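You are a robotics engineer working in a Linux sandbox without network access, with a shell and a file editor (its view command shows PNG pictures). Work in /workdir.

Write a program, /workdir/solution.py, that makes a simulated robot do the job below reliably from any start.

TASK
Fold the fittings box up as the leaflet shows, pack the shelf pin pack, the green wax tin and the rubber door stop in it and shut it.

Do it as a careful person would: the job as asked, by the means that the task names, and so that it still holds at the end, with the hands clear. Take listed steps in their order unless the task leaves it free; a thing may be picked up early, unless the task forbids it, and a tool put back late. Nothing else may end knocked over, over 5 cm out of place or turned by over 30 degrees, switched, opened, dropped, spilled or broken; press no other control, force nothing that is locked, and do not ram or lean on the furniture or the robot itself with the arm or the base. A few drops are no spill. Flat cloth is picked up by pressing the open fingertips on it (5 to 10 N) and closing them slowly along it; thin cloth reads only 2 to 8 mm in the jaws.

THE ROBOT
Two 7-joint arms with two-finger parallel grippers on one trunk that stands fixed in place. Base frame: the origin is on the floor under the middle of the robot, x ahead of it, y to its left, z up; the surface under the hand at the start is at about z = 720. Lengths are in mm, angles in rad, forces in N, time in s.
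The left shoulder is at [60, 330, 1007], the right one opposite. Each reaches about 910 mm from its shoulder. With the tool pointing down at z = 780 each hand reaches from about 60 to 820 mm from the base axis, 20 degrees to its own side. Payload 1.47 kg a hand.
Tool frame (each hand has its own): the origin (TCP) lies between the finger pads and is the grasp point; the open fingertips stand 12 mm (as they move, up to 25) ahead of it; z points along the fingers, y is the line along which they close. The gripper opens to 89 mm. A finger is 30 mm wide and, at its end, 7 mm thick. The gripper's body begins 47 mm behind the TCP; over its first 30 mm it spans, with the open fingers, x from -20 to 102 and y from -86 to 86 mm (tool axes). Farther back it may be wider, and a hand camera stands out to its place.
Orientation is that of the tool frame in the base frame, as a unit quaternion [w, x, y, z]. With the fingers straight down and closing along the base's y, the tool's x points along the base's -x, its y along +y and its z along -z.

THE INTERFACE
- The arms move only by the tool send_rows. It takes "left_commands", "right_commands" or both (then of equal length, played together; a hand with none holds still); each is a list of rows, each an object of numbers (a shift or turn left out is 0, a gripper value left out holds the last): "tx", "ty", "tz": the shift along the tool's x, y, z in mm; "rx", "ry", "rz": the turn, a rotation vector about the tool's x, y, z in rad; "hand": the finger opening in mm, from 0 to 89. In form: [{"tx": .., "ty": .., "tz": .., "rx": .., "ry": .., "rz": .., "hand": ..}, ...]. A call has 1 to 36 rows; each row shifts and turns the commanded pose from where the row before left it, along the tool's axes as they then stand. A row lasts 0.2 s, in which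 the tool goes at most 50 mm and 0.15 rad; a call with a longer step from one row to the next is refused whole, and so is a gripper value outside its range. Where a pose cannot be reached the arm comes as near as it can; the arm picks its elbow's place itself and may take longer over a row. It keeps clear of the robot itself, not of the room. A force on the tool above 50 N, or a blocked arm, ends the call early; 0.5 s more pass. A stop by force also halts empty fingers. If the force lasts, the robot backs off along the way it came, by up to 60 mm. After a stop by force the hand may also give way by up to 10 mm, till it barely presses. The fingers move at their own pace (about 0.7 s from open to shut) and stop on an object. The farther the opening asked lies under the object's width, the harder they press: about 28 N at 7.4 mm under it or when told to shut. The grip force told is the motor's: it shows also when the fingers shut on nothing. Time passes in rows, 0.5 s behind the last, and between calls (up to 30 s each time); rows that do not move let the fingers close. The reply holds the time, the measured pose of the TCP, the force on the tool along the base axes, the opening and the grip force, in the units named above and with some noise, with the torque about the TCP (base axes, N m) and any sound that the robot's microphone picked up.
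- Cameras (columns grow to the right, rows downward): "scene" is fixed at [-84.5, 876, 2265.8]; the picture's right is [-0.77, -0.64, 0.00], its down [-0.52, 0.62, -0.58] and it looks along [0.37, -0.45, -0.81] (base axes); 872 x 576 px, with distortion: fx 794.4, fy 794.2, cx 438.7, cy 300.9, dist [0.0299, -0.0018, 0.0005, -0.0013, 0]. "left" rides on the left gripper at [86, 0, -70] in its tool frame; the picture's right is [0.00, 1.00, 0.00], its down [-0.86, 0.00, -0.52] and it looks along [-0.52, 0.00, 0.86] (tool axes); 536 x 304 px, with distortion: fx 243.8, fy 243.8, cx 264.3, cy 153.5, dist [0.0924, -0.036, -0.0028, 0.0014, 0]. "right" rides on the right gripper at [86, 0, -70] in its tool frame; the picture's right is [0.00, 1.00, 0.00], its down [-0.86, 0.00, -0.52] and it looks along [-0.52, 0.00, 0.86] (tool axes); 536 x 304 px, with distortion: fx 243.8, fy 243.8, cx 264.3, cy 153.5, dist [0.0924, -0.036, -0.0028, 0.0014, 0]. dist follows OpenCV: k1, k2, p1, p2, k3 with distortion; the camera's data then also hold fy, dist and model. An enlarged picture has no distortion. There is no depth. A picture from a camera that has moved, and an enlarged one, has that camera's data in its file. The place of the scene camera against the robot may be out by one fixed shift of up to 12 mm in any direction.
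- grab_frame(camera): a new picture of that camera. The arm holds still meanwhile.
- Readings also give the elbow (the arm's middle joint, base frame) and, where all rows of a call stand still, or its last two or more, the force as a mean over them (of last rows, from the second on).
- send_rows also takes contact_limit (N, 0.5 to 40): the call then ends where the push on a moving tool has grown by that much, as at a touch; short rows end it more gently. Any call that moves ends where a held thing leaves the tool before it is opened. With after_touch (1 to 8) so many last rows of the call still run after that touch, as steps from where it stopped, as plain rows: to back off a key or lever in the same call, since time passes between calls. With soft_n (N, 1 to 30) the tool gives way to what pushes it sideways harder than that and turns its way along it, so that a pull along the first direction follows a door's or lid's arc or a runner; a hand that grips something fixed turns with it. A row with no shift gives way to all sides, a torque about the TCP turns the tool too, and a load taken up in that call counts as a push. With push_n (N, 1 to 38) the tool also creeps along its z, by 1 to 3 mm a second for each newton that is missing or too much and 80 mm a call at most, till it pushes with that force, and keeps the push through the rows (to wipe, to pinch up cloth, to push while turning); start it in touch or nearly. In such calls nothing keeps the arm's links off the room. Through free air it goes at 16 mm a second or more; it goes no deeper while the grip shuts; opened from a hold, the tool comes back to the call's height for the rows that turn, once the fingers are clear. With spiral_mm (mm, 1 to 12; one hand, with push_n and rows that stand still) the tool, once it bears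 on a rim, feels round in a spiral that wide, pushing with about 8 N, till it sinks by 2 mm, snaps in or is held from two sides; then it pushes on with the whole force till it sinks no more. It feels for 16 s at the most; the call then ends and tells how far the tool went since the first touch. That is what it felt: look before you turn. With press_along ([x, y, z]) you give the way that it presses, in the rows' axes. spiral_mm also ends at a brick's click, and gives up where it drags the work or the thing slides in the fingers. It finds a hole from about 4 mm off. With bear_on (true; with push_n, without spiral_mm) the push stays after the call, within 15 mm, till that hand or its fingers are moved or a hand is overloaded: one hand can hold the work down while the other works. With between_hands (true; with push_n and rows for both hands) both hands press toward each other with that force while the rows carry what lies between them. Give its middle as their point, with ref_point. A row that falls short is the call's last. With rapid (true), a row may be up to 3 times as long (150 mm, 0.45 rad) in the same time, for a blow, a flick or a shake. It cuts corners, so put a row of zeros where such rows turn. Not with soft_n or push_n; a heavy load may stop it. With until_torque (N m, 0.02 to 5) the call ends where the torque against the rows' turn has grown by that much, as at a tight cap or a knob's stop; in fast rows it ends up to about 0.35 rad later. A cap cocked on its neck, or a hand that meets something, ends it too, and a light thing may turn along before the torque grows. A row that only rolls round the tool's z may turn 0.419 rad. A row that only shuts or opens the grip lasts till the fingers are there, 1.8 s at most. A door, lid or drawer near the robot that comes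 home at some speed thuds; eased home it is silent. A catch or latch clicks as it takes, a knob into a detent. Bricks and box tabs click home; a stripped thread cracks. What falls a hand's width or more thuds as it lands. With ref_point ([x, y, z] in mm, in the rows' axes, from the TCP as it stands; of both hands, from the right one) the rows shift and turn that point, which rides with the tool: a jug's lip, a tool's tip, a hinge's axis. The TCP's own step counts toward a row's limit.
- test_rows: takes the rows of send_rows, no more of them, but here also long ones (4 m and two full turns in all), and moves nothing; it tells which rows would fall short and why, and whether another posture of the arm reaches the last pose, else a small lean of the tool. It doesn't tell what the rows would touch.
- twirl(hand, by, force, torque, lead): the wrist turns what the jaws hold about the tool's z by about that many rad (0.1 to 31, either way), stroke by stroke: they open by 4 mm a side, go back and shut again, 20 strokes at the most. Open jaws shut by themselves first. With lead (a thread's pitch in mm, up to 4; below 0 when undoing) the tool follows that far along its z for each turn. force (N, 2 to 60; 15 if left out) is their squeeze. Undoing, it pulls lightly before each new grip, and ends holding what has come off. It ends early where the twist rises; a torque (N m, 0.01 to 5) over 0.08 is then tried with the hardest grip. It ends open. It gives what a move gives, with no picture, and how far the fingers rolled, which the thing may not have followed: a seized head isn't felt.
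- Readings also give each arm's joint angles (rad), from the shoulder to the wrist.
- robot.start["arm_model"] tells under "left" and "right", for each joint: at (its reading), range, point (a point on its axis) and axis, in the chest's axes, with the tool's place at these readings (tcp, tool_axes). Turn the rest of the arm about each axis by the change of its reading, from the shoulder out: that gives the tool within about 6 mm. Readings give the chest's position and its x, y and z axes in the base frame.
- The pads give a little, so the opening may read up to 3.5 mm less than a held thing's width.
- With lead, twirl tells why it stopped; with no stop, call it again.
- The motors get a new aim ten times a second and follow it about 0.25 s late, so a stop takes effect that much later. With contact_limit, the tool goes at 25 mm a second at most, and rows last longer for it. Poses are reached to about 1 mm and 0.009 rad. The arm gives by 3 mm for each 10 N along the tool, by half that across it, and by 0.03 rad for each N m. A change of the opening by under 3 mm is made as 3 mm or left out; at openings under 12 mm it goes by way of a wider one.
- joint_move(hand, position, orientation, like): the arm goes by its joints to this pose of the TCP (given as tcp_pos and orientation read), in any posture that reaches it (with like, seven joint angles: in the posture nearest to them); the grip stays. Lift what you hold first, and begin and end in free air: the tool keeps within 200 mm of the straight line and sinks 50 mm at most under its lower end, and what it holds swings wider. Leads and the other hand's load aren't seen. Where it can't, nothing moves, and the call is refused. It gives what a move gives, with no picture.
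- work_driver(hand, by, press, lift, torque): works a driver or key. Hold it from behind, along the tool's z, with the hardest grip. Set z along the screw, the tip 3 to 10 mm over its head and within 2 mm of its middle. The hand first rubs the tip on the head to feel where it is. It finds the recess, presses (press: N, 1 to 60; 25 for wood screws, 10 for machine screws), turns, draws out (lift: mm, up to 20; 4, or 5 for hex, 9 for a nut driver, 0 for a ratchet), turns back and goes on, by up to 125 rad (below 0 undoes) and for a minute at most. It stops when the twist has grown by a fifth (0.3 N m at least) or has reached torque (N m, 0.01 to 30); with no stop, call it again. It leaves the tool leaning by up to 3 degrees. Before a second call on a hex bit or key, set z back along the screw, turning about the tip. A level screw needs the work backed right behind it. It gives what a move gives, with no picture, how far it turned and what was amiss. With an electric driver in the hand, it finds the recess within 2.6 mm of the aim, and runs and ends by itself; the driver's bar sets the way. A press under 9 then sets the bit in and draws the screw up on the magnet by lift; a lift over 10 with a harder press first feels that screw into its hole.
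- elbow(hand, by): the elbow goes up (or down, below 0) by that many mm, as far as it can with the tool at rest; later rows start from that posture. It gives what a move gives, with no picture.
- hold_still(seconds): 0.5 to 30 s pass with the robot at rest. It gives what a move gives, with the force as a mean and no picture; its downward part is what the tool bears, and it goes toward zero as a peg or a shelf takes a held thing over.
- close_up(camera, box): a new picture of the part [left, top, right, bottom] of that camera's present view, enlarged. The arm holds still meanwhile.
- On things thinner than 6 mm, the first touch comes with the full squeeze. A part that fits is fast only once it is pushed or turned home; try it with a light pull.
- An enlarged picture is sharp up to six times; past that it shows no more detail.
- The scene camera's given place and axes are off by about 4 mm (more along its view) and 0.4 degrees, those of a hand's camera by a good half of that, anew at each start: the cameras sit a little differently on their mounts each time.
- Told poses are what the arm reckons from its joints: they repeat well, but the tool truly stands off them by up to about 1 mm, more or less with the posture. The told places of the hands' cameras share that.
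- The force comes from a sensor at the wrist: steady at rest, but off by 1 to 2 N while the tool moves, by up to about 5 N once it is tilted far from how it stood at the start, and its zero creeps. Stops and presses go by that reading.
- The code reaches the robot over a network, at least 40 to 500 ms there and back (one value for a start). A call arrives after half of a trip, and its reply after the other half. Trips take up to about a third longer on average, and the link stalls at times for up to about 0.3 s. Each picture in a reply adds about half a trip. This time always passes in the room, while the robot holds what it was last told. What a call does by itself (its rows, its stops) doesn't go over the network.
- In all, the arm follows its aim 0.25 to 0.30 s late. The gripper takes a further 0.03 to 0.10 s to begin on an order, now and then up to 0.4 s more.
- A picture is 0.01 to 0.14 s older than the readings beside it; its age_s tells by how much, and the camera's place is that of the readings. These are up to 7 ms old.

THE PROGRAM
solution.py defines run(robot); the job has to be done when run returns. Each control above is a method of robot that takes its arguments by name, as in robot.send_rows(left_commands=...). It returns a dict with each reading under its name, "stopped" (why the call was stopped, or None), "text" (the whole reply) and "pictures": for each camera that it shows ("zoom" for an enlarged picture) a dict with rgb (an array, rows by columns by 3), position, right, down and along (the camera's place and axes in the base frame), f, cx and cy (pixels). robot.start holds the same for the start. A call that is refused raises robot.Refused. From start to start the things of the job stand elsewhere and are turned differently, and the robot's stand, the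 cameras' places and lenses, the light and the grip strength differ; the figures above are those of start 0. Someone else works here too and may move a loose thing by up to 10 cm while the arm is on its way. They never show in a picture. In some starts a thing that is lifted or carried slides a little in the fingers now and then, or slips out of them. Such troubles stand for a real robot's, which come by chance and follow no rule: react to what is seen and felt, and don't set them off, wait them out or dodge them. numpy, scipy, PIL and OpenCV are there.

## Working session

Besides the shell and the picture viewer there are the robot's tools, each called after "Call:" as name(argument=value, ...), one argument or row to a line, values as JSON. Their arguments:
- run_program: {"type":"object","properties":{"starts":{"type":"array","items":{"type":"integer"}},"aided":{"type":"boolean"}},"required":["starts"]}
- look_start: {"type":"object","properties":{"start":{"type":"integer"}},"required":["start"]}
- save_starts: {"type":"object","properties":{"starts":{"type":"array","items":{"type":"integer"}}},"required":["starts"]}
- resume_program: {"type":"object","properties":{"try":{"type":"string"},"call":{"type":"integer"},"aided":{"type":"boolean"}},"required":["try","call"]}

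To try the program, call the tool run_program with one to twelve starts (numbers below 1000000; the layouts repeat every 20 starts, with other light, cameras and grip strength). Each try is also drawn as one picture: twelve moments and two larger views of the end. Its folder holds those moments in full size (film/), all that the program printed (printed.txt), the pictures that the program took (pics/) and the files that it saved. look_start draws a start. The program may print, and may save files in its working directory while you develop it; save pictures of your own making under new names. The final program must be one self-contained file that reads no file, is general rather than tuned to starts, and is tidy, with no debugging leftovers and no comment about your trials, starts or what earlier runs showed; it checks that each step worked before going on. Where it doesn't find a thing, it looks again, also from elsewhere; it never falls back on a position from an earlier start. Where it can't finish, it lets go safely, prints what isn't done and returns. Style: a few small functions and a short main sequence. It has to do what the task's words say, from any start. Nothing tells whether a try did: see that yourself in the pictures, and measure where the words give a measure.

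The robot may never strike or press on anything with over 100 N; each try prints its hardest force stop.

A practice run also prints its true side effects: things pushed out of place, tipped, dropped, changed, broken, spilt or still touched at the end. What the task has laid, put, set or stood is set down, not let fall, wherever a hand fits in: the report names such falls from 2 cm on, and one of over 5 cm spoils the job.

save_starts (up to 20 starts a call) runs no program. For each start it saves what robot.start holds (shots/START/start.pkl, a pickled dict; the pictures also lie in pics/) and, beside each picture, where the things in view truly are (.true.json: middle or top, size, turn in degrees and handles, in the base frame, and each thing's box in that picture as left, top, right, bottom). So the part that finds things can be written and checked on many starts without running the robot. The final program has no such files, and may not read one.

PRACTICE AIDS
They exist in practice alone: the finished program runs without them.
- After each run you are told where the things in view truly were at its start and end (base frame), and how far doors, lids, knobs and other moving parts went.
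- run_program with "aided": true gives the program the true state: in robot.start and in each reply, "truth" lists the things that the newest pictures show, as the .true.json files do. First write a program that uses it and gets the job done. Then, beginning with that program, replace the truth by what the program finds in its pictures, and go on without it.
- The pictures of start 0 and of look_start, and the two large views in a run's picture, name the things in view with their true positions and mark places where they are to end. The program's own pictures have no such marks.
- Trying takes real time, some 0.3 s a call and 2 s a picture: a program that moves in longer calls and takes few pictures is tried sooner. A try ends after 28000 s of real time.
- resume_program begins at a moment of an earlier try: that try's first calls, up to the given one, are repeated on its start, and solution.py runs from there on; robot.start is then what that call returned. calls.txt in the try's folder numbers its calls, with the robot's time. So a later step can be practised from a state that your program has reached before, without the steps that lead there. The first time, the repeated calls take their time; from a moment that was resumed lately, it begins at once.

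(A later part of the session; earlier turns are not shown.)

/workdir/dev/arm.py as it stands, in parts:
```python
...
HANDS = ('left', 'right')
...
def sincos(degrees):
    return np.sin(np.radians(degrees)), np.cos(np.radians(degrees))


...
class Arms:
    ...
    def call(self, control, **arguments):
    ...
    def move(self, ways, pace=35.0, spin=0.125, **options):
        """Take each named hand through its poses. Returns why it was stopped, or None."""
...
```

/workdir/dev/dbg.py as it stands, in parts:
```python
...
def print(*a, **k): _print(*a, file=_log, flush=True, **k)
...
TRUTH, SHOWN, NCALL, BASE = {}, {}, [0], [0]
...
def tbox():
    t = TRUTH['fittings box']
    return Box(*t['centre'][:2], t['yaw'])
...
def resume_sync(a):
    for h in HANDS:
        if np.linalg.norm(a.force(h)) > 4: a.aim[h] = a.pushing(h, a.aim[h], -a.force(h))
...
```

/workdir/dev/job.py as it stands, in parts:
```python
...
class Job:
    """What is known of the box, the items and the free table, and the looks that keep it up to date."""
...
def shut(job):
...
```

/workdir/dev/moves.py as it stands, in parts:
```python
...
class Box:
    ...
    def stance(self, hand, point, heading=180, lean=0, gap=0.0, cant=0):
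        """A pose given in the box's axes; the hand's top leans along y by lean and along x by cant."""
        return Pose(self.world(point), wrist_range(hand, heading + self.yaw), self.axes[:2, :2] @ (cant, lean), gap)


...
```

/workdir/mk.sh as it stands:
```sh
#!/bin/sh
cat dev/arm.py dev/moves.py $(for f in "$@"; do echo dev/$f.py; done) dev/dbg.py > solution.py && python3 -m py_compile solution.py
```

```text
truly, at the start (base frame, mm): fittings box middle [592.0, -46.0, 722.0], turned -167.0 degrees; shelf pin pack middle [488.0, 175.0, 733.0], turned 3.0 degrees; fittings box inside top [593.0, -48.0, 723.0], turned -167.0 degrees; green wax tin middle [695.0, 179.0, 732.0], turned -108.0 degrees; rubber door stop middle [739.0, 299.0, 735.0], turned 87.0 degrees; fittings box right back ear middle [494.0, -171.0, 722.0], turned to 0.0 degrees (shut 90.0, open 0.0); fittings box right side middle [471.0, -75.0, 722.0], turned to -0.0 degrees (shut 90.0, open 0.0); watch cushion middle [483.0, 420.0, 737.0], turned -90.0 degrees; fittings box inner wall middle [558.0, 100.0, 722.0], turned to 0.0 degrees (shut 90.0, open 0.0); fittings box right lid wing middle [526.0, -264.0, 721.0], turned to 0.0 degrees (shut 90.0, open 0.0); fittings box right front ear middle [448.0, 24.0, 722.0], turned to -0.0 degrees (shut 90.0, open 0.0); watch cushion middle [563.0, 420.0, 737.0], turned -90.0 degrees; fittings box wall top middle [564.0, 75.0, 722.0], turned to 0.0 degrees (shut 90.0, open 0.0); fittings box back wall middle [615.0, -143.0, 722.0], turned to -0.1 degrees (shut 90.0, open 0.0); fittings box front wall middle [569.0, 50.0, 722.0], turned to -0.0 degrees (shut 90.0, open 0.0); watch cushion middle [643.0, 420.0, 737.0], turned -90.0 degrees
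truly, at the end (base frame, mm): rubber door stop middle [544.0, -47.0, 738.0], turned -30.0 degrees; fittings box wall top middle [588.0, 58.0, 766.0], turned to 92.0 degrees (shut 90.0, open 0.0); fittings box front wall middle [588.0, 61.0, 744.0], turned to 89.4 degrees (shut 90.0, open 0.0); fittings box inner wall middle [588.0, 54.0, 744.0], turned to 87.0 degrees (shut 90.0, open 0.0); fittings box right side middle [486.0, -15.0, 744.0], turned to 90.7 degrees (shut 90.0, open 0.0); fittings box right lid wing middle [490.0, -20.0, 747.0], turned to 89.8 degrees (shut 90.0, open 0.0); watch cushion middle [483.0, 420.0, 737.0], turned -90.0 degrees; fittings box lid middle [587.0, -23.0, 765.0], turned to 94.2 degrees (shut 90.0, open 0.0); watch cushion middle [563.0, 420.0, 737.0], turned -90.0 degrees; watch cushion middle [643.0, 420.0, 737.0], turned -90.0 degrees; fittings box left side middle [688.0, -16.0, 744.0], turned to 91.2 degrees (shut 90.0, open 0.0); short divider middle [615.0, 490.0, 753.0], turned 0.0 degrees; short divider middle [615.0, 520.0, 753.0], turned 0.0 degrees; ring pad middle [723.0, 420.0, 735.0], turned -90.0 degrees; short divider middle [615.0, 550.0, 753.0], turned 0.0 degrees
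truly, parts that move: fittings box right back ear turns from 90 (shut) to 0 (open) degrees: 0 at the start, -78.9 to 170.7 on the way, 89.4 at the end; fittings box right side turns from 90 (shut) to 0 (open) degrees: -0 at the start, -0 to 161.2 on the way, 90.7 at the end; fittings box inner wall turns from 90 (shut) to 0 (open) degrees: 0 at the start, 0 to 104.7 on the way, 87 at the end; fittings box right lid wing turns from 90 (shut) to 0 (open) degrees: 0 at the start, 0 to 172 on the way, 89.8 at the end; fittings box right front ear turns from 90 (shut) to 0 (open) degrees: -0 at the start, -78.9 to 171.2 on the way, 89.6 at the end; fittings box wall top turns from 90 (shut) to 0 (open) degrees: 0 at the start, -0.2 to 97.4 on the way, 92 at the end; fittings box back wall turns from 90 (shut) to 0 (open) degrees: -0.1 at the start, -0.3 to 90.6 on the way, 87.3 at the end; fittings box front wall turns from 90 (shut) to 0 (open) degrees: -0 at the start, -0.4 to 90.7 on the way, 89.4 at the end
Trying to raise the far side: stopped in row 11 (left hand): the force on the tool passed its limit at 50 N (the readings are from after the stop); the commanded pose is now the measured one
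The box is folded, packed and shut.

start 917: the program ran to its end; ended at 1147 s after 476 calls; force stops 0; side effects: none; picture: runs/102_start917/film.png
truly, at the start (base frame, mm): fittings box middle [563.0, -133.0, 721.0], turned -167.0 degrees; shelf pin pack middle [563.0, 200.0, 733.0], turned -165.0 degrees; fittings box inside top [564.0, -135.0, 723.0], turned -167.0 degrees; green wax tin middle [697.0, 120.0, 732.0], turned -55.0 degrees; rubber door stop middle [479.0, 115.0, 735.0], turned 164.0 degrees; watch cushion middle [513.0, 270.0, 737.0], turned -90.0 degrees; watch cushion middle [433.0, 270.0, 737.0], turned -90.0 degrees; watch cushion middle [593.0, 270.0, 737.0], turned -90.0 degrees; short divider middle [565.0, 340.0, 753.0], turned 0.0 degrees; fittings box inner wall middle [530.0, 14.0, 721.0], turned to 0.0 degrees (shut 90.0, open 0.0); short divider middle [565.0, 370.0, 753.0], turned 0.0 degrees; ring pad middle [673.0, 270.0, 735.0], turned -90.0 degrees; fittings box wall top middle [536.0, -11.0, 721.0], turned to -0.0 degrees (shut 90.0, open 0.0); short divider middle [565.0, 400.0, 753.0], turned 0.0 degrees; fittings box front wall middle [541.0, -36.0, 721.0], turned to -0.0 degrees (shut 90.0, open 0.0); fittings box right side middle [442.0, -160.0, 721.0], turned to 0.0 degrees (shut 90.0, open 0.0)
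truly, at the end (base frame, mm): fittings box middle [548.0, -21.0, 721.0], turned -179.0 degrees; shelf pin pack middle [583.0, -21.0, 736.0], turned -89.0 degrees; green wax tin middle [503.0, 8.0, 735.0], turned -81.0 degrees; rubber door stop middle [503.0, -51.0, 738.0], turned 161.0 degrees; watch cushion middle [433.0, 270.0, 737.0], turned -90.0 degrees; watch cushion middle [513.0, 270.0, 737.0], turned -90.0 degrees; fittings box wall top middle [547.0, 52.0, 767.0], turned to 89.1 degrees (shut 90.0, open 0.0); watch cushion middle [593.0, 270.0, 737.0], turned -90.0 degrees; short divider middle [565.0, 340.0, 753.0], turned 0.0 degrees; fittings box front wall middle [547.0, 56.0, 744.0], turned to 89.3 degrees (shut 90.0, open 0.0); fittings box lid flap middle [547.0, 44.0, 745.0], turned to 85.6 degrees (shut 90.0, open 0.0); fittings box right side middle [446.0, -22.0, 744.0], turned to 90.6 degrees (shut 90.0, open 0.0); fittings box lid middle [548.0, -28.0, 765.0], turned to 94.0 degrees (shut 90.0, open 0.0); ring pad middle [673.0, 270.0, 735.0], turned -90.0 degrees; fittings box left side middle [648.0, -20.0, 744.0], turned to 91.6 degrees (shut 90.0, open 0.0)
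truly, parts that move: fittings box inner wall turns from 90 (shut) to 0 (open) degrees: 0 at the start, 0 to 112.9 on the way, 90 at the end; fittings box wall top turns from 90 (shut) to 0 (open) degrees: -0 at the start, -0.3 to 90.5 on the way, 89.1 at the end; fittings box front wall turns from 90 (shut) to 0 (open) degrees: -0 at the start, -0.8 to 90.6 on the way, 89.3 at the end; fittings box right side turns from 90 (shut) to 0 (open) degrees: 0 at the start, 0 to 161.3 on the way, 90.6 at the end; fittings box right lid wing turns from 90 (shut) to 0 (open) degrees: 0 at the start, 0 to 172 on the way, 89.6 at the end; fittings box right back ear turns from 90 (shut) to 0 (open) degrees: 0 at the start, -78.9 to 169.2 on the way, 89.4 at the end; fittings box lid flap turns from 90 (shut) to 0 (open) degrees: 0 at the start, 0 to 106 on the way, 85.6 at the end; fittings box lid turns from 90 (shut) to 0 (open) degrees: 0 at the start, -0.4 to 94 on the way, 94 at the end
The box is folded, packed and shut.

start 933: the program ran to its end; ended at 1237 s after 519 calls; force stops 0; side effects: none; picture: runs/102_start933/film.png
truly, at the start (base frame, mm): fittings box middle [526.0, -115.0, 722.0], turned -149.0 degrees; shelf pin pack middle [468.0, 147.0, 733.0], turned -16.0 degrees; fittings box inside top [527.0, -116.0, 723.0], turned -149.0 degrees; green wax tin middle [601.0, 111.0, 732.0], turned -1.0 degrees; rubber door stop middle [663.0, 174.0, 735.0], turned 178.0 degrees; fittings box right side middle [420.0, -178.0, 722.0], turned to -0.0 degrees (shut 90.0, open 0.0); watch cushion middle [433.0, 320.0, 737.0], turned -90.0 degrees; fittings box right back ear middle [470.0, -263.0, 722.0], turned to 0.0 degrees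 (shut 90.0, open 0.0); fittings box right front ear middle [368.0, -90.0, 722.0], turned to -0.0 degrees (shut 90.0, open 0.0); watch cushion middle [513.0, 320.0, 737.0], turned -90.0 degrees; fittings box inner wall middle [450.0, 15.0, 722.0], turned to 0.0 degrees (shut 90.0, open 0.0); fittings box front wall middle [476.0, -29.0, 722.0], turned to -0.0 degrees (shut 90.0, open 0.0); fittings box back wall middle [577.0, -200.0, 722.0], turned to -0.1 degrees (shut 90.0, open 0.0); fittings box wall top middle [463.0, -7.0, 722.0], turned to 0.0 degrees (shut 90.0, open 0.0); watch cushion middle [593.0, 320.0, 737.0], turned -90.0 degrees; fittings box left front ear middle [582.0, 36.0, 722.0], turned to -0.0 degrees (shut 90.0, open 0.0)
truly, at the end (base frame, mm): fittings box middle [542.0, -17.0, 721.0], turned -180.0 degrees; rubber door stop middle [498.0, -43.0, 738.0], turned 178.0 degrees; watch cushion middle [433.0, 320.0, 737.0], turned -90.0 degrees; fittings box wall top middle [541.0, 57.0, 766.0], turned to 91.9 degrees (shut 90.0, open 0.0); watch cushion middle [513.0, 320.0, 737.0], turned -90.0 degrees; fittings box front wall middle [541.0, 60.0, 744.0], turned to 89.4 degrees (shut 90.0, open 0.0); fittings box inner wall middle [541.0, 53.0, 744.0], turned to 87.1 degrees (shut 90.0, open 0.0); watch cushion middle [593.0, 320.0, 737.0], turned -90.0 degrees; short divider middle [565.0, 390.0, 753.0], turned 0.0 degrees; fittings box right side middle [441.0, -17.0, 744.0], turned to 90.7 degrees (shut 90.0, open 0.0); fittings box right lid wing middle [445.0, -22.0, 747.0], turned to 89.4 degrees (shut 90.0, open 0.0); fittings box lid middle [542.0, -24.0, 764.0], turned to 94.3 degrees (shut 90.0, open 0.0); short divider middle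 [565.0, 420.0, 753.0], turned 0.0 degrees; ring pad middle [673.0, 320.0, 735.0], turned -90.0 degrees; short divider middle [565.0, 450.0, 753.0], turned 0.0 degrees; fittings box left side middle [643.0, -16.0, 744.0], turned to 90.9 degrees (shut 90.0, open 0.0)
truly, parts that move: fittings box right side turns from 90 (shut) to 0 (open) degrees: -0 at the start, -0 to 161.1 on the way, 90.7 at the end; fittings box right back ear turns from 90 (shut) to 0 (open) degrees: 0 at the start, -78.9 to 169 on the way, 89.4 at the end; fittings box right front ear turns from 90 (shut) to 0 (open) degrees: -0 at the start, -78.9 to 168.7 on the way, 89.6 at the end; fittings box inner wall turns from 90 (shut) to 0 (open) degrees: 0 at the start, 0 to 103.9 on the way, 87.1 at the end; fittings box front wall turns from 90 (shut) to 0 (open) degrees: -0 at the start, -0.9 to 90.5 on the way, 89.4 at the end; fittings box back wall turns from 90 (shut) to 0 (open) degrees: -0.1 at the start, -0.3 to 90.6 on the way, 87.3 at the end; fittings box wall top turns from 90 (shut) to 0 (open) degrees: 0 at the start, -0.2 to 97.3 on the way, 91.9 at the end; fittings box left front ear turns from 90 (shut) to 0 (open) degrees: -0 at the start, -78.9 to 168.5 on the way, 89.6 at the end
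The box is folded, packed and shut.
```

```bash
cd /workdir; ls runs/102_start895; sed -n 60,150p runs/102_start895/calls.txt | tr '\n' ';' | cut -c1-3000; echo; ls runs/102_start895/pics | grep png | tr '\n' ' '; python3 - <<'E'
from PIL import Image, ImageDraw
import glob
ds=sorted(glob.glob('runs/102_*'))
s=Image.new('RGB',(536*3,304*4)); t=Image.new('RGB',(536*3,304*4))
for i,d in enumerate(ds):
    ps=sorted(glob.glob(d+'/pics/*_right.png'))
    for sheet,p in ((s,ps[-3]),(t,ps[-2])):
        im=Image.open(p).convert('RGB'); ImageDraw.Draw(im).text((4,4),d[9:]+' '+p.split('/')[-1],fill=(255,0,0)); sheet.paste(im,((i%3)*536,(i//3)*304))
s.save('view/packed.png'); t.save('view/shut.png')
E
```

```text
calls.txt
film
film.png
pics
printed.txt
solution.py
60 117.8 s send_rows;61 121.0 s joint_move;62 122.0 s send_rows;63 126.6 s send_rows;64 128.1 s send_rows;65 130.6 s send_rows;66 132.8 s send_rows;67 134.7 s send_rows;68 136.2 s send_rows;69 139.8 s send_rows;70 143.7 s send_rows;71 146.7 s send_rows;72 152.4 s send_rows;73 154.1 s send_rows;74 155.3 s send_rows;75 160.0 s hold_still;76 166.2 s send_rows;77 169.7 s send_rows;78 172.8 s send_rows;79 175.6 s send_rows;80 178.3 s joint_move;81 179.2 s send_rows;82 180.2 s send_rows;83 183.5 s joint_move;84 184.9 s send_rows;85 185.0 s grab_frame;86 187.5 s joint_move;87 188.4 s send_rows;88 191.0 s joint_move;89 191.9 s send_rows;90 196.2 s send_rows;91 197.6 s send_rows;92 199.7 s send_rows;93 201.6 s send_rows;94 202.8 s send_rows;95 206.2 s joint_move;96 207.6 s send_rows;97 212.3 s send_rows;98 213.8 s send_rows;99 216.2 s send_rows;100 218.7 s send_rows;101 220.3 s send_rows;102 221.6 s send_rows;103 222.9 s send_rows;104 226.3 s send_rows;105 230.2 s send_rows;106 233.1 s send_rows;107 238.9 s send_rows;108 240.4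 s send_rows;109 241.9 s send_rows;110 243.1 s send_rows;111 247.8 s hold_still;112 254.4 s send_rows;113 257.2 s send_rows;114 260.2 s send_rows;115 261.7 s send_rows;116 264.6 s send_rows;117 267.2 s joint_move;118 268.0 s send_rows;119 270.8 s joint_move;120 272.2 s send_rows;121 272.3 s grab_frame;122 274.7 s joint_move;123 275.7 s send_rows;124 278.5 s joint_move;125 279.4 s send_rows;126 283.6 s send_rows;127 285.1 s send_rows;128 287.1 s send_rows;129 289.0 s send_rows;130 290.3 s send_rows;131 294.4 s joint_move;132 295.8 s send_rows;133 297.8 s send_rows;134 301.1 s send_rows;135 303.6 s send_rows;136 306.4 s send_rows;137 309.1 s joint_move;138 309.9 s send_rows;139 311.0 s send_rows;140 313.8 s joint_move;141 315.1 s send_rows;142 315.3 s grab_frame;143 318.3 s joint_move;144 320.0 s send_rows;145 322.3 s joint_move;146 323.2 s send_rows;147 327.4 s send_rows;148 328.9 s send_rows;149 331.0 s send_rows;150 332.8 s send_rows;

000_left.png 000_right.png 000_scene.png 007_right.png 010_right.png 016_left.png 020_left.png 026_right.png 056_right.png 059_right.png 066_right.png 109_right.png 153_right.png 176_right.png 217_right.png 241_right.png 281_right.png 348_right.png 359_right.png 363_right.png 399_right.png 437_right.png 467_right.png 472_left.png 475_left.png 478_left.png 491_right.png 496_left.png 499_left.png 502_left.png 514_right.png 520_left.png 523_left.png 526_left.png 538_right.png 587_right.png 592_right.png 
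```

View /workdir/view/packed.png

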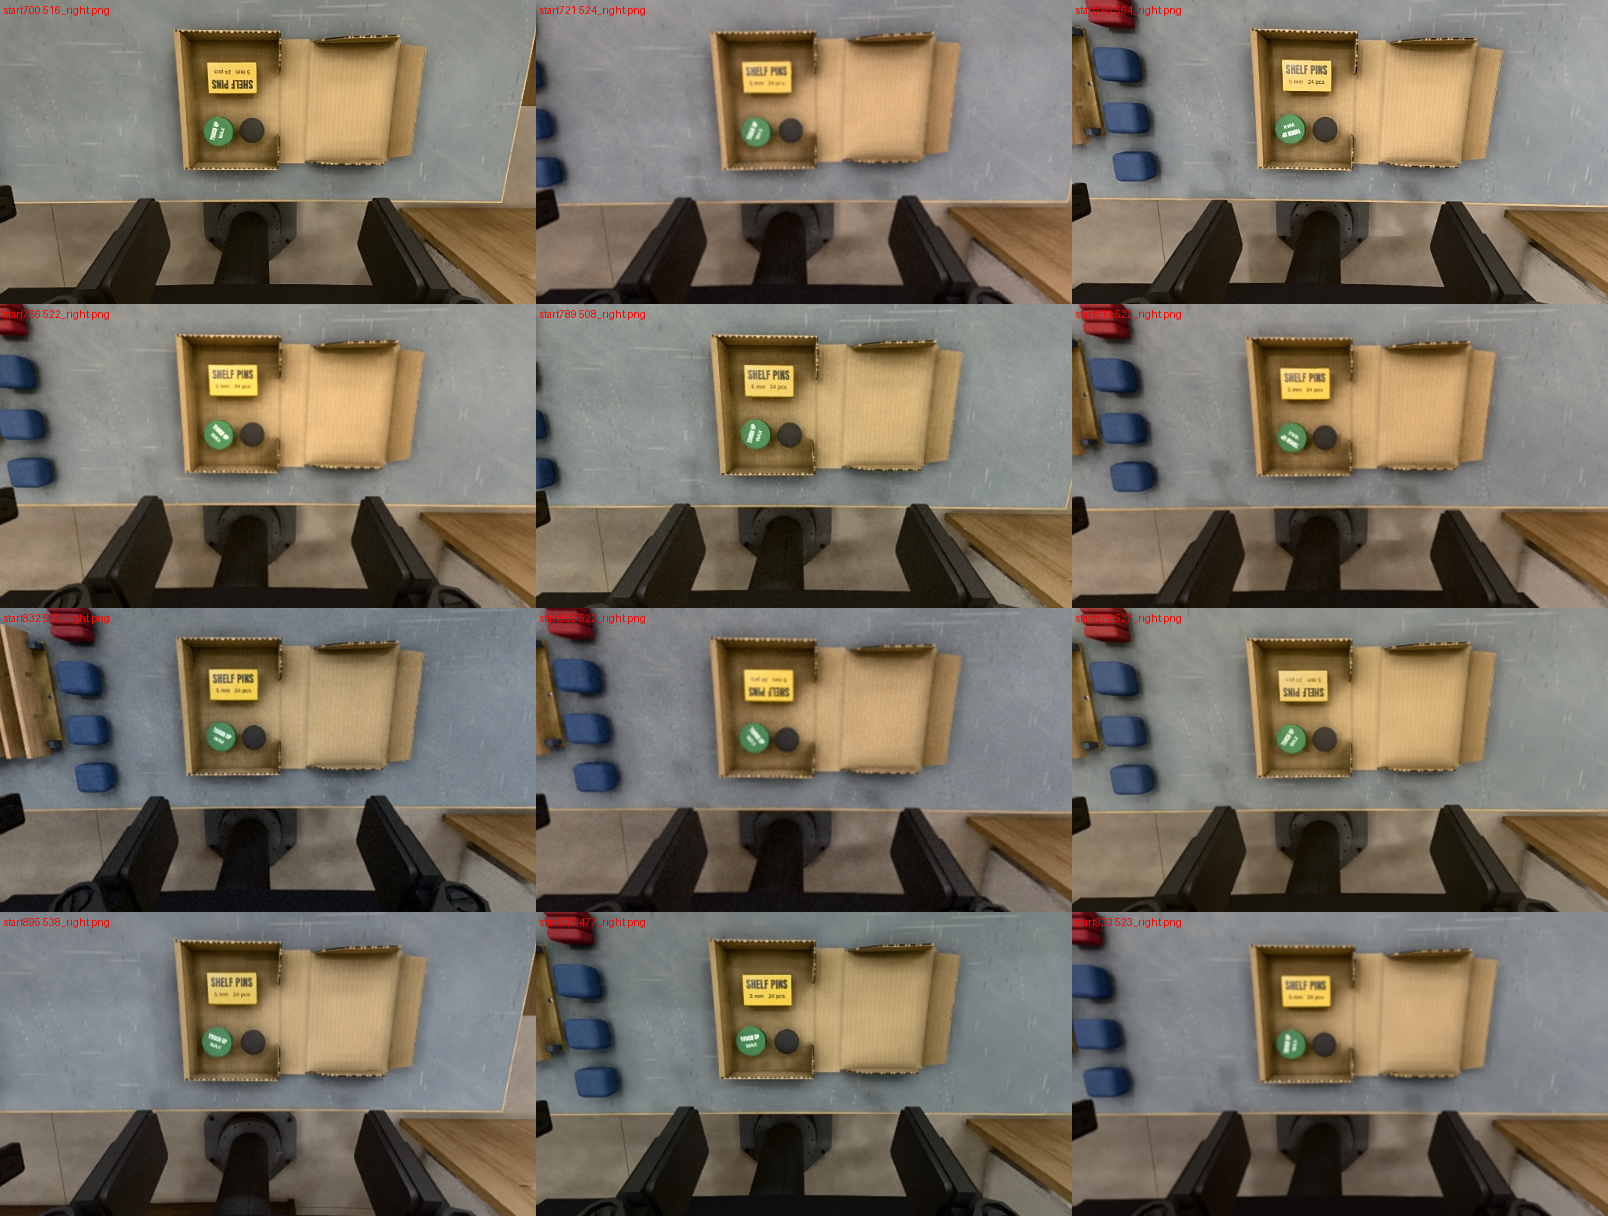

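View /workdir/view/shut.png

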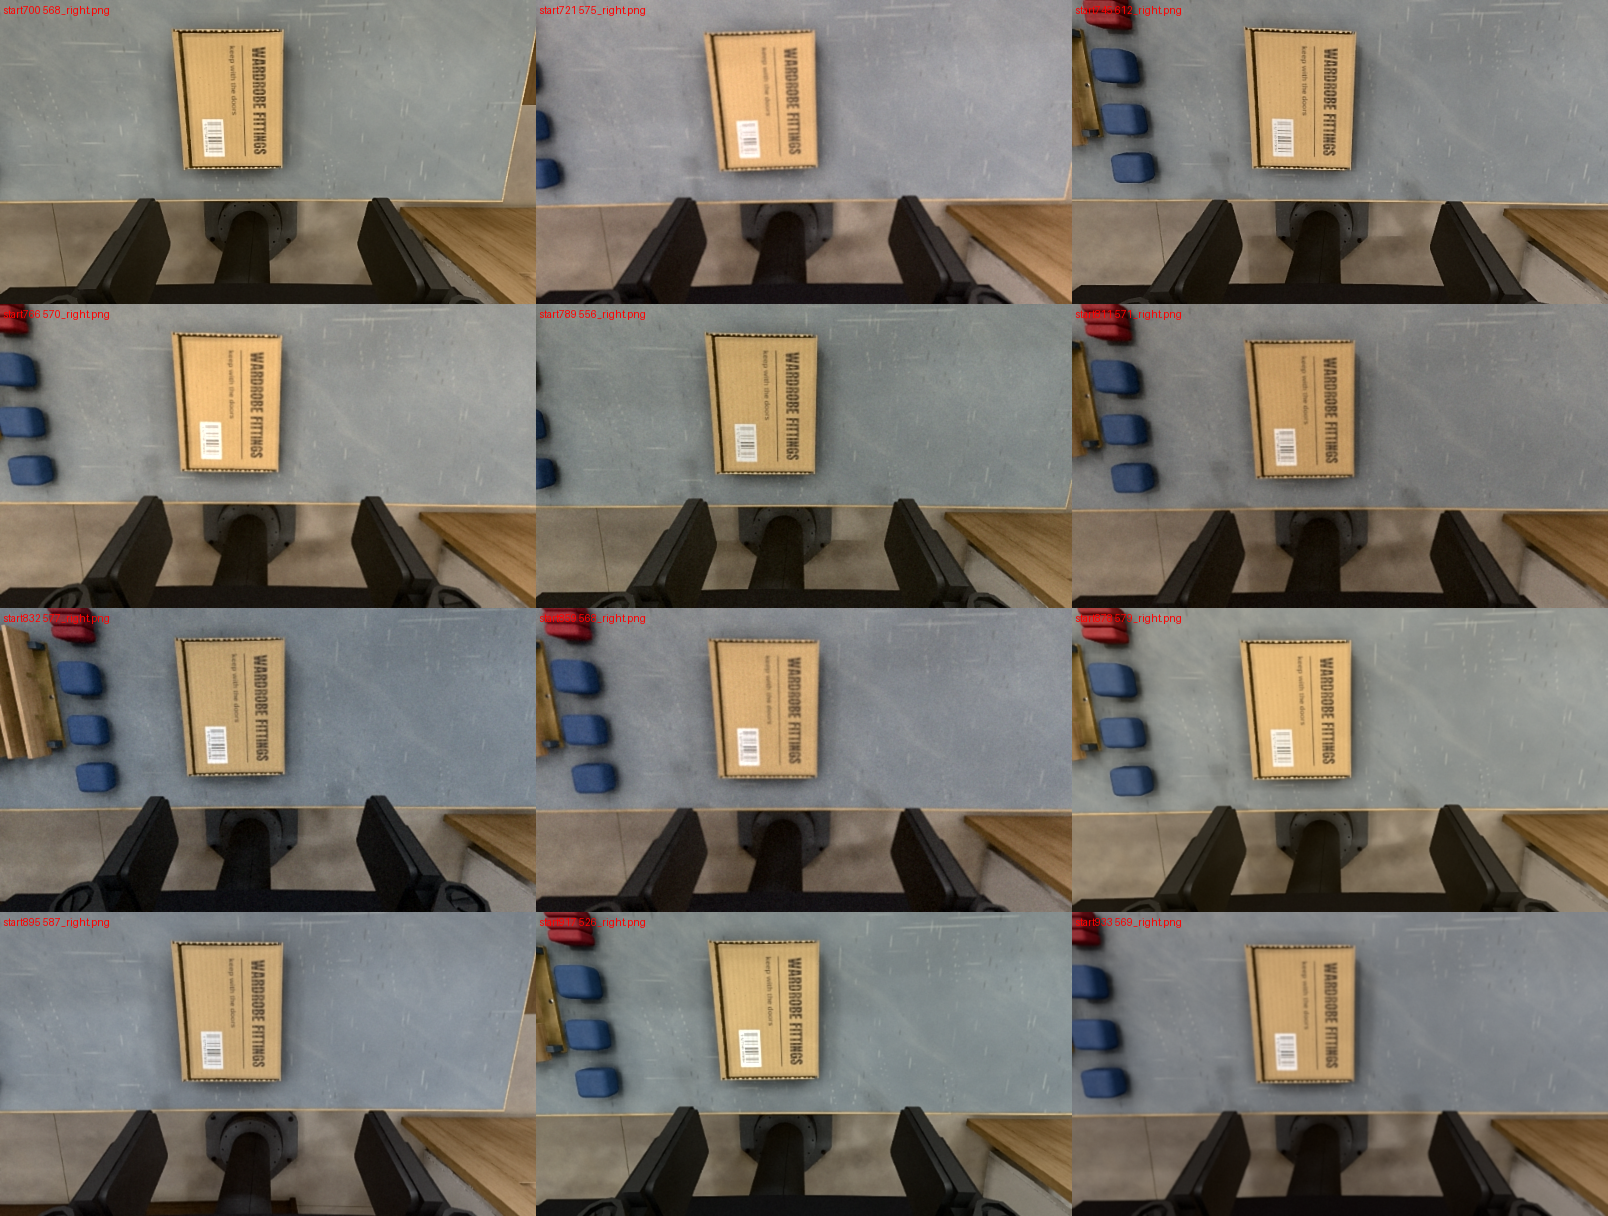

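```bash
cd /workdir; cat > dev/e.py <<'E'

def run(robot):
    job = Job(robot); BASE[0] = 112
    arms = job.arms
    box = job.box = job.goal = tbox()
    print({h: (arms.last[h + '_wrist_force'], arms.last[h + '_elbow'], arms.last[h + '_joint angles'], arms.last[h + '_tcp_pos']) for h in HANDS})
    resume_sync(arms)
    hinge, angle = (-101.5, 20), 84
    outward, (s, c) = np.sign(hinge[0]), sincos(angle)

    def across(r, gap):
        point = hinge[0] + outward * r * c, hinge[1], 1.5 + r * s
        return box.stance('right', point, 90, gap=gap, cant=outward * (90 - angle))
    for r, gap in ((65, 50), (65, 50), (52, 50), (40, 50), (27, 50), (14, 50), (14, 30), (14, 15), (14, 0), (14, 0), (14, 30), (65, 30)):
        arms.move({'right': [across(r, gap)] * 2}, pace=15)
        print('    ', r, gap, {h: (np.round(arms.last[h + '_elbow']), np.round(arms.last[h + '_joint angles'], 2).tolist()) for h in HANDS})
        if r == 14 and gap == 50:
            for cam in ('scene', 'left', 'right'):
                arms.call('grab_frame', camera=cam)
E
./mk.sh see job e
```

```text
(no output)
```

Call:
resume_program(
  try="102_start895",
  call=112,
  aided=true,
)

```text
start 895: the program ran to its end; ended at 269 s after 15 calls; force stops 0; side effects: fb box is still touched; picture: runs/103_start895/film.png
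truly, at the start (base frame, mm): fittings box middle [592.0, -46.0, 722.0], turned -167.0 degrees; shelf pin pack middle [488.0, 175.0, 733.0], turned 3.0 degrees; fittings box inside top [593.0, -48.0, 723.0], turned -167.0 degrees; green wax tin middle [695.0, 179.0, 732.0], turned -108.0 degrees; rubber door stop middle [739.0, 299.0, 735.0], turned 87.0 degrees; fittings box right back ear middle [494.0, -171.0, 722.0], turned to 0.0 degrees (shut 90.0, open 0.0); fittings box right side middle [471.0, -75.0, 722.0], turned to -0.0 degrees (shut 90.0, open 0.0); watch cushion middle [483.0, 420.0, 737.0], turned -90.0 degrees; fittings box inner wall middle [558.0, 100.0, 722.0], turned to 0.0 degrees (shut 90.0, open 0.0); fittings box right lid wing middle [526.0, -264.0, 721.0], turned to 0.0 degrees (shut 90.0, open 0.0); fittings box right front ear middle [448.0, 24.0, 722.0], turned to -0.0 degrees (shut 90.0, open 0.0); watch cushion middle [563.0, 420.0, 737.0], turned -90.0 degrees; fittings box wall top middle [564.0, 75.0, 722.0], turned to 0.0 degrees (shut 90.0, open 0.0); fittings box back wall middle [615.0, -143.0, 722.0], turned to -0.1 degrees (shut 90.0, open 0.0); fittings box front wall middle [569.0, 50.0, 722.0], turned to -0.0 degrees (shut 90.0, open 0.0); watch cushion middle [643.0, 420.0, 737.0], turned -90.0 degrees
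truly, at the end (base frame, mm): fittings box middle [598.0, -165.0, 721.0], turned -177.0 degrees; shelf pin pack middle [488.0, 175.0, 733.0], turned 3.0 degrees; fittings box inside top [598.0, -166.0, 723.0], turned -177.0 degrees; green wax tin middle [695.0, 179.0, 732.0], turned -108.0 degrees; fittings box front wall middle [593.0, -66.0, 722.0], turned to 0.0 degrees (shut 90.0, open 0.0); fittings box wall top middle [592.0, -40.0, 722.0], turned to -0.1 degrees (shut 90.0, open 0.0); fittings box left side middle [702.0, -160.0, 744.0], turned to 84.0 degrees (shut 90.0, open 0.0); fittings box inner wall middle [591.0, -14.0, 722.0], turned to 0.1 degrees (shut 90.0, open 0.0); fittings box left back ear middle [724.0, -250.0, 742.0], turned to -44.3 degrees (shut 90.0, open 0.0); fittings box right front ear middle [470.0, -77.0, 742.0], turned to -44.4 degrees (shut 90.0, open 0.0); fittings box right side middle [494.0, -170.0, 744.0], turned to 83.7 degrees (shut 90.0, open 0.0); fittings box left front ear middle [717.0, -65.0, 742.0], turned to -44.3 degrees (shut 90.0, open 0.0); fittings box back wall middle [603.0, -264.0, 722.0], turned to 0.0 degrees (shut 90.0, open 0.0); fittings box right back ear middle [481.0, -262.0, 742.0], turned to -44.5 degrees (shut 90.0, open 0.0); fittings box left lid wing middle [722.0, -355.0, 722.0], turned to 0.1 degrees (shut 90.0, open 0.0); fittings box lid middle [607.0, -358.0, 722.0], turned to -0.0 degrees (shut 90.0, open 0.0)
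truly, parts that move: fittings box right back ear turns from 90 (shut) to 0 (open) degrees: 0 at the start, -78.9 to 0 on the way, -44.5 at the end; fittings box right side turns from 90 (shut) to 0 (open) degrees: -0 at the start, -0 to 161.2 on the way, 83.7 at the end; fittings box inner wall turns from 90 (shut) to 0 (open) degrees: 0 at the start, 0 to 0.1 on the way, 0.1 at the end; fittings box right lid wing turns from 90 (shut) to 0 (open) degrees: 0 at the start, 0 to 0.1 on the way, 0.1 at the end; fittings box right front ear turns from 90 (shut) to 0 (open) degrees: -0 at the start, -78.9 to -0 on the way, -44.4 at the end; fittings box wall top turns from 90 (shut) to 0 (open) degrees: 0 at the start, -0.1 to 0 on the way, -0.1 at the end; fittings box back wall turns from 90 (shut) to 0 (open) degrees: -0.1 at the start, -0.1 to -0 on the way, 0 at the end; fittings box front wall turns from 90 (shut) to 0 (open) degrees: -0 at the start, -0 to -0 on the way, 0 at the end
```

```bash
cd /workdir; cp dev/final_102.py solution.py; cut -c1-330 runs/103_start895/log.txt; ls runs/103_start895/pics; python3 - <<'E'
from PIL import Image
import glob
ps=sorted(p for p in glob.glob('runs/103_start895/pics/*.png'))[-3:]
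s=Image.new('RGB',(872+536,608))
for p in ps:
    im=Image.open(p)
    s.paste(im,(0,0) if 'scene' in p else (872,0) if 'left' in p else (872,304))
s.save('view/sheet.png')
E
```

```text
{'left': ([-0.5, -0.4, 28.6], [335.9, 308.9, 1117.0], [-0.061, 1.066, 0.822, 1.644, -0.661, 0.457, 0.986], [568.4, -99.3, 745.1]), 'right': ([0.2, 0.4, 0.4], [342.1, -328.9, 1102.9], [-0.12, 1.108, 0.728, 0.972, -0.677, 1.269, 1.993], [735.1, -173.7, 811.4])}
[113]  L(26,-56,3.5) F(0,0,29) R(-108,21,66.4) F(0,-0,0) w49.7  Lback_ear=-44 Lfront_ear=-44 Lside=95 Rback_ear=-44 Rfront_ear=-44 Rside=84 box=(598,-165,721,183,0) pack=(488,175,733,3,0) tin=(695,179,732,252,0) stop=(739,299,735,87,0) 
     65 50 {'left': (array([ 336.,  308., 1117.]), [-0.06, 1.07, 0.82, 1.64, -0.66, 0.46, 0.99]), 'right': (array([ 341., -331., 1104.]), [-0.13, 1.1, 0.73, 0.97, -0.62, 1.37, 1.99])}
[114]  L(26,-56,3.5) F(1,0,29) R(-108,21,66.3) F(-0,-0,0) w49.7   
     65 50 {'left': (array([ 336.,  308., 1117.]), [-0.06, 1.07, 0.82, 1.64, -0.66, 0.46, 0.99]), 'right': (array([ 342., -331., 1104.]), [-0.13, 1.1, 0.73, 0.97, -0.62, 1.37, 1.99])}
[115]  L(26,-56,3.5) F(0,0,28) R(-107,20,52.5) F(0,-0,-0) w49.7   
     52 50 {'left': (array([ 336.,  308., 1117.]), [-0.06, 1.07, 0.82, 1.64, -0.66, 0.46, 0.99]), 'right': (array([ 343., -332., 1100.]), [-0.13, 1.12, 0.72, 0.99, -0.62, 1.34, 1.99])}
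[116]  L(26,-56,3.5) F(1,0,29) R(-105,21,41.4) F(-0,-0,0) w49.7   
     40 50 {'left': (array([ 336.,  308., 1117.]), [-0.06, 1.07, 0.82, 1.64, -0.66, 0.46, 0.99]), 'right': (array([ 343., -334., 1098.]), [-0.14, 1.12, 0.71, 1.01, -0.63, 1.32, 2.0])}
[117]  L(26,-56,3.5) F(0,1,29) R(-104,21,28.0) F(-0,-0,-0) w49.7   
     27 50 {'left': (array([ 336.,  308., 1117.]), [-0.06, 1.07, 0.82, 1.64, -0.66, 0.46, 0.99]), 'right': (array([ 345., -335., 1094.]), [-0.14, 1.14, 0.7, 1.02, -0.63, 1.29, 2.0])}
[118]  L(26,-56,3.5) F(1,0,29) R(-103,20,15.2) F(-0,-0,0) w49.7   
     14 50 {'left': (array([ 336.,  308., 1117.]), [-0.06, 1.07, 0.82, 1.64, -0.66, 0.46, 0.99]), 'right': (array([ 346., -336., 1091.]), [-0.14, 1.15, 0.7, 1.04, -0.63, 1.26, 2.0])}
[119]  grab_frame  
[120]  grab_frame  
[121]  grab_frame  
[122]  L(26,-56,3.5) F(1,0,29) R(-103,21,15.6) F(-0,-0,0) w29.5   
     14 30 {'left': (array([ 336.,  308., 1117.]), [-0.06, 1.07, 0.82, 1.64, -0.66, 0.46, 0.99]), 'right': (array([ 345., -336., 1092.]), [-0.14, 1.14, 0.7, 1.04, -0.63, 1.26, 2.0])}
[123]  L(26,-56,3.5) F(0,0,29) R(-102,21,15.6) F(-0,-0,0) w14.8  Lside=93 
     14 15 {'left': (array([ 336.,  308., 1117.]), [-0.06, 1.07, 0.82, 1.64, -0.66, 0.46, 0.99]), 'right': (array([ 345., -336., 1093.]), [-0.14, 1.14, 0.7, 1.04, -0.63, 1.26, 2.0])}
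[124]  L(26,-56,3.5) F(1,0,29) R(-103,20,15.8) F(-2,-0,0) w2.9  Lside=84 
     14 0 {'left': (array([ 336.,  308., 1117.]), [-0.06, 1.07, 0.82, 1.64, -0.66, 0.46, 0.99]), 'right': (array([ 345., -336., 1092.]), [-0.14, 1.14, 0.69, 1.04, -0.63, 1.26, 2.0])}
[125]  L(26,-56,3.5) F(1,0,29) R(-103,20,15.8) F(-2,-1,1) w2.9   
     14 0 {'left': (array([ 336.,  308., 1117.]), [-0.06, 1.07, 0.82, 1.64, -0.66, 0.46, 0.99]), 'right': (array([ 345., -336., 1092.]), [-0.14, 1.14, 0.69, 1.04, -0.63, 1.26, 2.0])}
[126]  L(26,-56,3.5) F(1,0,29) R(-102,20,15.3) F(-0,-0,0) w30.1   
     14 30 {'left': (array([ 336.,  308., 1117.]), [-0.06, 1.07, 0.82, 1.64, -0.66, 0.46, 0.99]), 'right': (array([ 345., -337., 1093.]), [-0.14, 1.14, 0.69, 1.05, -0.63, 1.25, 2.01])}
[127]  L(26,-56,3.5) F(0,1,29) R(-108,21,66.3) F(-0,-0,-0) w30.1   
     65 30 {'left': (array([ 336.,  308., 1117.]), [-0.06, 1.07, 0.82, 1.64, -0.66, 0.46, 0.99]), 'right': (array([ 340., -330., 1108.]), [-0.12, 1.09, 0.7, 0.98, -0.59, 1.36, 1.98])}
151_scene.json
151_scene.png
152_left.json
152_left.png
153_right.json
153_right.png
```

View /workdir/view/sheet.png

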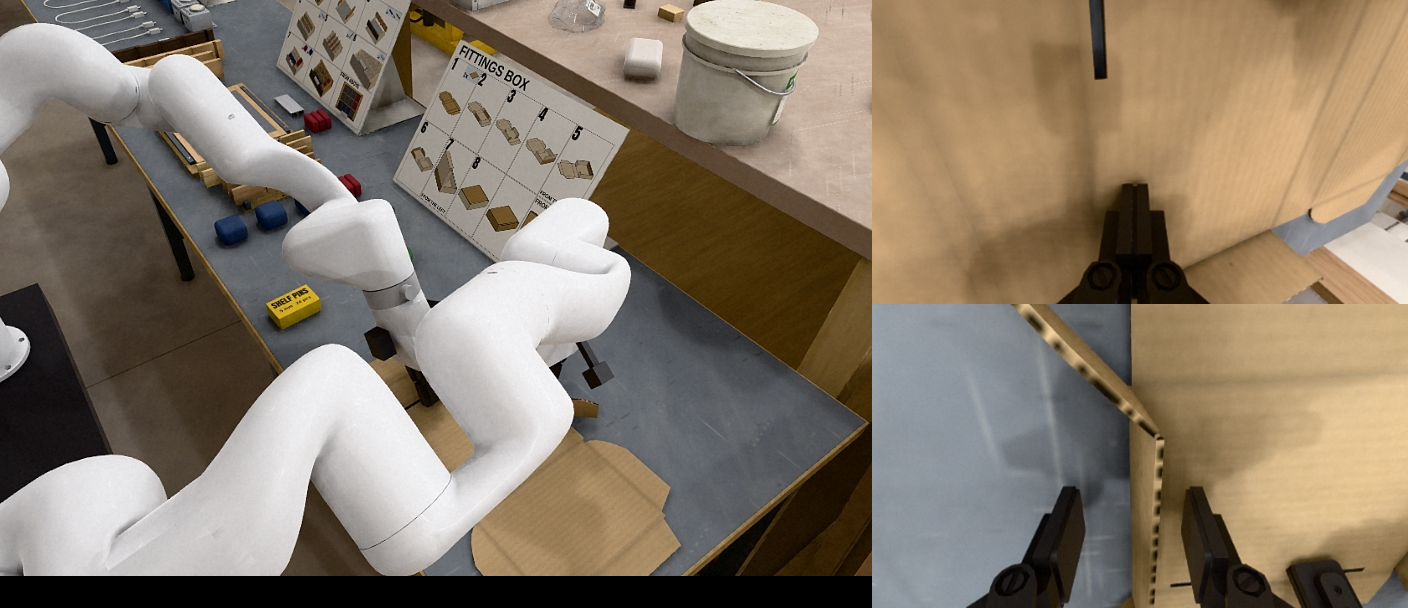

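```bash
cd /workdir; cat > dev/e.py <<'E'

def run(robot):
    job = Job(robot); BASE[0] = 113
    arms = job.arms
    print(robot.start.get('stopped'))
    print(robot.start['text'][:2500])
    arms.call('grab_frame', camera='scene')
    arms.call('grab_frame', camera='right')
    arms.call('grab_frame', camera='left')
    arms.call('hold_still', seconds=1)
E
./mk.sh see job e
```

```text
(no output)
```

Call:
resume_program(
  try="102_start895",
  call=113,
  aided=true,
)

```text
start 895: the program ran to its end; ended at 260 s after 4 calls; force stops 1, the hardest at 50 N; side effects: fb box is still touched; fb box left side is still touched; picture: runs/104_start895/film.png
truly, at the start (base frame, mm): fittings box middle [592.0, -46.0, 722.0], turned -167.0 degrees; shelf pin pack middle [488.0, 175.0, 733.0], turned 3.0 degrees; fittings box inside top [593.0, -48.0, 723.0], turned -167.0 degrees; green wax tin middle [695.0, 179.0, 732.0], turned -108.0 degrees; rubber door stop middle [739.0, 299.0, 735.0], turned 87.0 degrees; fittings box right back ear middle [494.0, -171.0, 722.0], turned to 0.0 degrees (shut 90.0, open 0.0); fittings box right side middle [471.0, -75.0, 722.0], turned to -0.0 degrees (shut 90.0, open 0.0); watch cushion middle [483.0, 420.0, 737.0], turned -90.0 degrees; fittings box inner wall middle [558.0, 100.0, 722.0], turned to 0.0 degrees (shut 90.0, open 0.0); fittings box right lid wing middle [526.0, -264.0, 721.0], turned to 0.0 degrees (shut 90.0, open 0.0); fittings box right front ear middle [448.0, 24.0, 722.0], turned to -0.0 degrees (shut 90.0, open 0.0); watch cushion middle [563.0, 420.0, 737.0], turned -90.0 degrees; fittings box wall top middle [564.0, 75.0, 722.0], turned to 0.0 degrees (shut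 90.0, open 0.0); fittings box back wall middle [615.0, -143.0, 722.0], turned to -0.1 degrees (shut 90.0, open 0.0); fittings box front wall middle [569.0, 50.0, 722.0], turned to -0.0 degrees (shut 90.0, open 0.0); watch cushion middle [643.0, 420.0, 737.0], turned -90.0 degrees
truly, at the end (base frame, mm): fittings box middle [600.0, -166.0, 721.0], turned -177.0 degrees; shelf pin pack middle [488.0, 175.0, 733.0], turned 3.0 degrees; fittings box inside top [600.0, -167.0, 723.0], turned -177.0 degrees; green wax tin middle [695.0, 179.0, 732.0], turned -108.0 degrees; fittings box left side middle [703.0, -159.0, 744.0], turned to 83.8 degrees (shut 90.0, open 0.0); fittings box front wall middle [594.0, -67.0, 722.0], turned to 0.0 degrees (shut 90.0, open 0.0); fittings box wall top middle [592.0, -41.0, 722.0], turned to -0.1 degrees (shut 90.0, open 0.0); fittings box left back ear middle [726.0, -250.0, 742.0], turned to -44.3 degrees (shut 90.0, open 0.0); fittings box inner wall middle [591.0, -15.0, 722.0], turned to 0.1 degrees (shut 90.0, open 0.0); fittings box right front ear middle [470.0, -80.0, 742.0], turned to -44.4 degrees (shut 90.0, open 0.0); fittings box right side middle [496.0, -172.0, 744.0], turned to 83.7 degrees (shut 90.0, open 0.0); fittings box left front ear middle [717.0, -65.0, 742.0], turned to -43.7 degrees (shut 90.0, open 0.0); fittings box back wall middle [606.0, -265.0, 721.0], turned to 0.0 degrees (shut 90.0, open 0.0); fittings box left lid wing middle [725.0, -355.0, 722.0], turned to 0.1 degrees (shut 90.0, open 0.0); fittings box right back ear middle [484.0, -264.0, 742.0], turned to -44.5 degrees (shut 90.0, open 0.0); fittings box lid middle [611.0, -359.0, 721.0], turned to -0.0 degrees (shut 90.0, open 0.0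)
truly, parts that move: fittings box right back ear turns from 90 (shut) to 0 (open) degrees: 0 at the start, -44.5 to 0 on the way, -44.5 at the end; fittings box right side turns from 90 (shut) to 0 (open) degrees: -0 at the start, -0 to 83.7 on the way, 83.7 at the end; fittings box inner wall turns from 90 (shut) to 0 (open) degrees: 0 at the start, 0 to 0.1 on the way, 0.1 at the end; fittings box right lid wing turns from 90 (shut) to 0 (open) degrees: 0 at the start, 0 to 0 on the way, 0 at the end; fittings box right front ear turns from 90 (shut) to 0 (open) degrees: -0 at the start, -44.4 to -0 on the way, -44.4 at the end; fittings box wall top turns from 90 (shut) to 0 (open) degrees: 0 at the start, -0.1 to 0 on the way, -0.1 at the end; fittings box back wall turns from 90 (shut) to 0 (open) degrees: -0.1 at the start, -0.1 to 0 on the way, 0 at the end; fittings box front wall turns from 90 (shut) to 0 (open) degrees: -0 at the start, -0 to -0 on the way, 0 at the end
```

```bash
cd /workdir; cp dev/final_102.py solution.py; cut -c1-330 runs/104_start895/log.txt | head -50; python3 - <<'E'
from PIL import Image
import glob
ps=sorted(p for p in glob.glob('runs/104_start895/pics/*.png'))[-3:]
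s=Image.new('RGB',(872+536,608))
for p in ps:
    im=Image.open(p)
    s.paste(im,(0,0) if 'scene' in p else (872,0) if 'left' in p else (872,304))
s.save('view/sheet.png')
E
```

```text
stopped in row 11 (left hand): the force on the tool passed its limit at 50 N (the readings are from after the stop); the commanded pose is now the measured one
t: 257.2
left_tcp_pos: [569.2, -99.8, 746.5]
left_orientation: [0.233, 0.972, 0.036, 0.016]
left_wrist_force: [-0.8, 0.6, 3.6]
left_mean force: [-0.45, 0.97, 30.21]
left_moment: [0.05, 0.04, 0.01]
left_opening: 0.0
left_grasp_force: 22.8
left_joint angles: [-0.061, 1.063, 0.822, 1.644, -0.651, 0.457, 0.981]
left_elbow: [335.1, 308.2, 1118.2]
right_tcp_pos: [706.8, -176.4, 760.8]
right_orientation: [0.041, 0.729, -0.682, -0.035]
right_wrist_force: [-0.2, 1.4, 1.6]
right_mean force: [-2.01, 0.43, 0.48]
right_moment: [-0.02, -0.06, -0.15]
right_opening: 3.2
right_grasp_force: 24.7
right_joint angles: [-0.12, 1.152, 0.691, 1.014, -0.639, 1.279, 1.995]
right_elbow: [346.2, -330.9, 1088.8]
right joints allow a turn about the tool's z of: [1.222, -5.061]
chest position: [-0.2, 0.1, 1007.1]
chest axes: [[1.0, 0.0, 0.0001], [0.0, 1.0, -0.0001], [-0.0001, 0.0001, 1.0]]
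stops so far: 1, the hardest at 50 N
stopped in row 11 (left hand): the force on the tool passed its limit at 50 N (the readings are from after the stop); the commanded pose is now the measured one
[114]  grab_frame Lback_ear=-44 Lfront_ear=-44 Lside=84 Rback_ear=-44 Rside=84 box=(600,-166,721,183,0) pack=(488,175,733,3,0) tin=(695,179,732,252,0) 
[115]  grab_frame Rfront_ear=-44 
[116]  grab_frame  
[117]  L(27,-57,4.8) F(1,-0,3) R(-103,16,16.4) F(-1,-2,2) w3.2   
```

View /workdir/view/sheet.png

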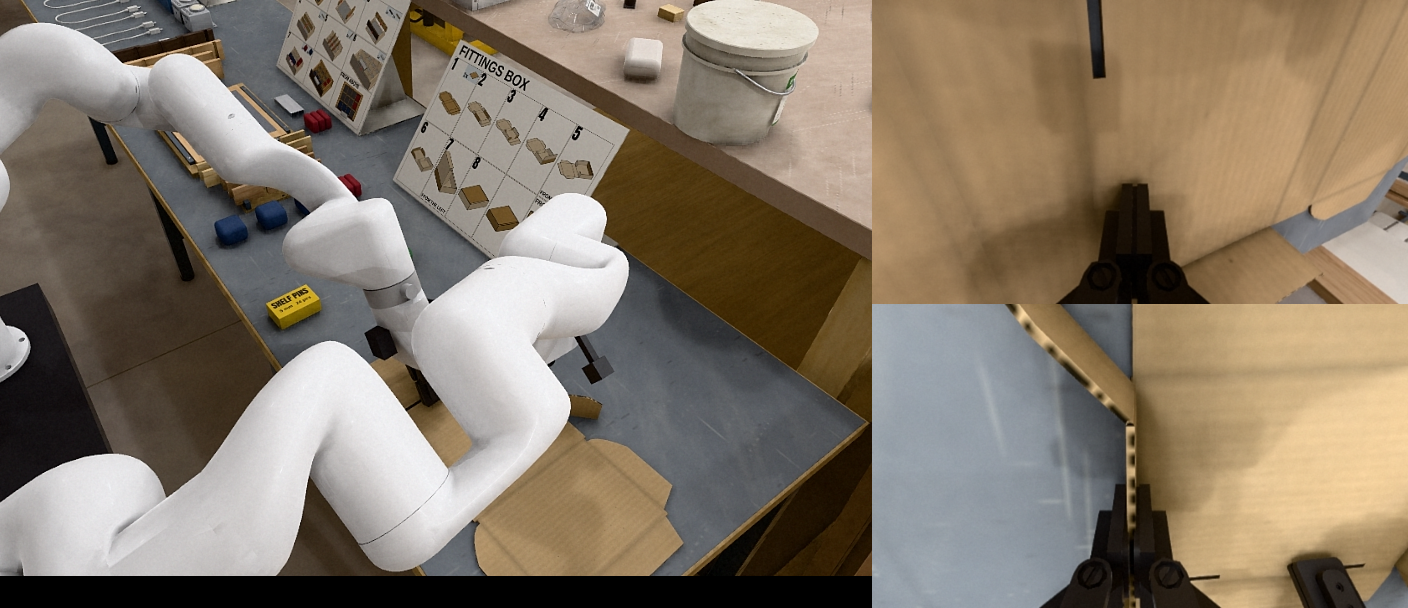

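```bash
cd /workdir; cmp solution.py runs/102_start700/solution.py && echo same
```

```text
same
```

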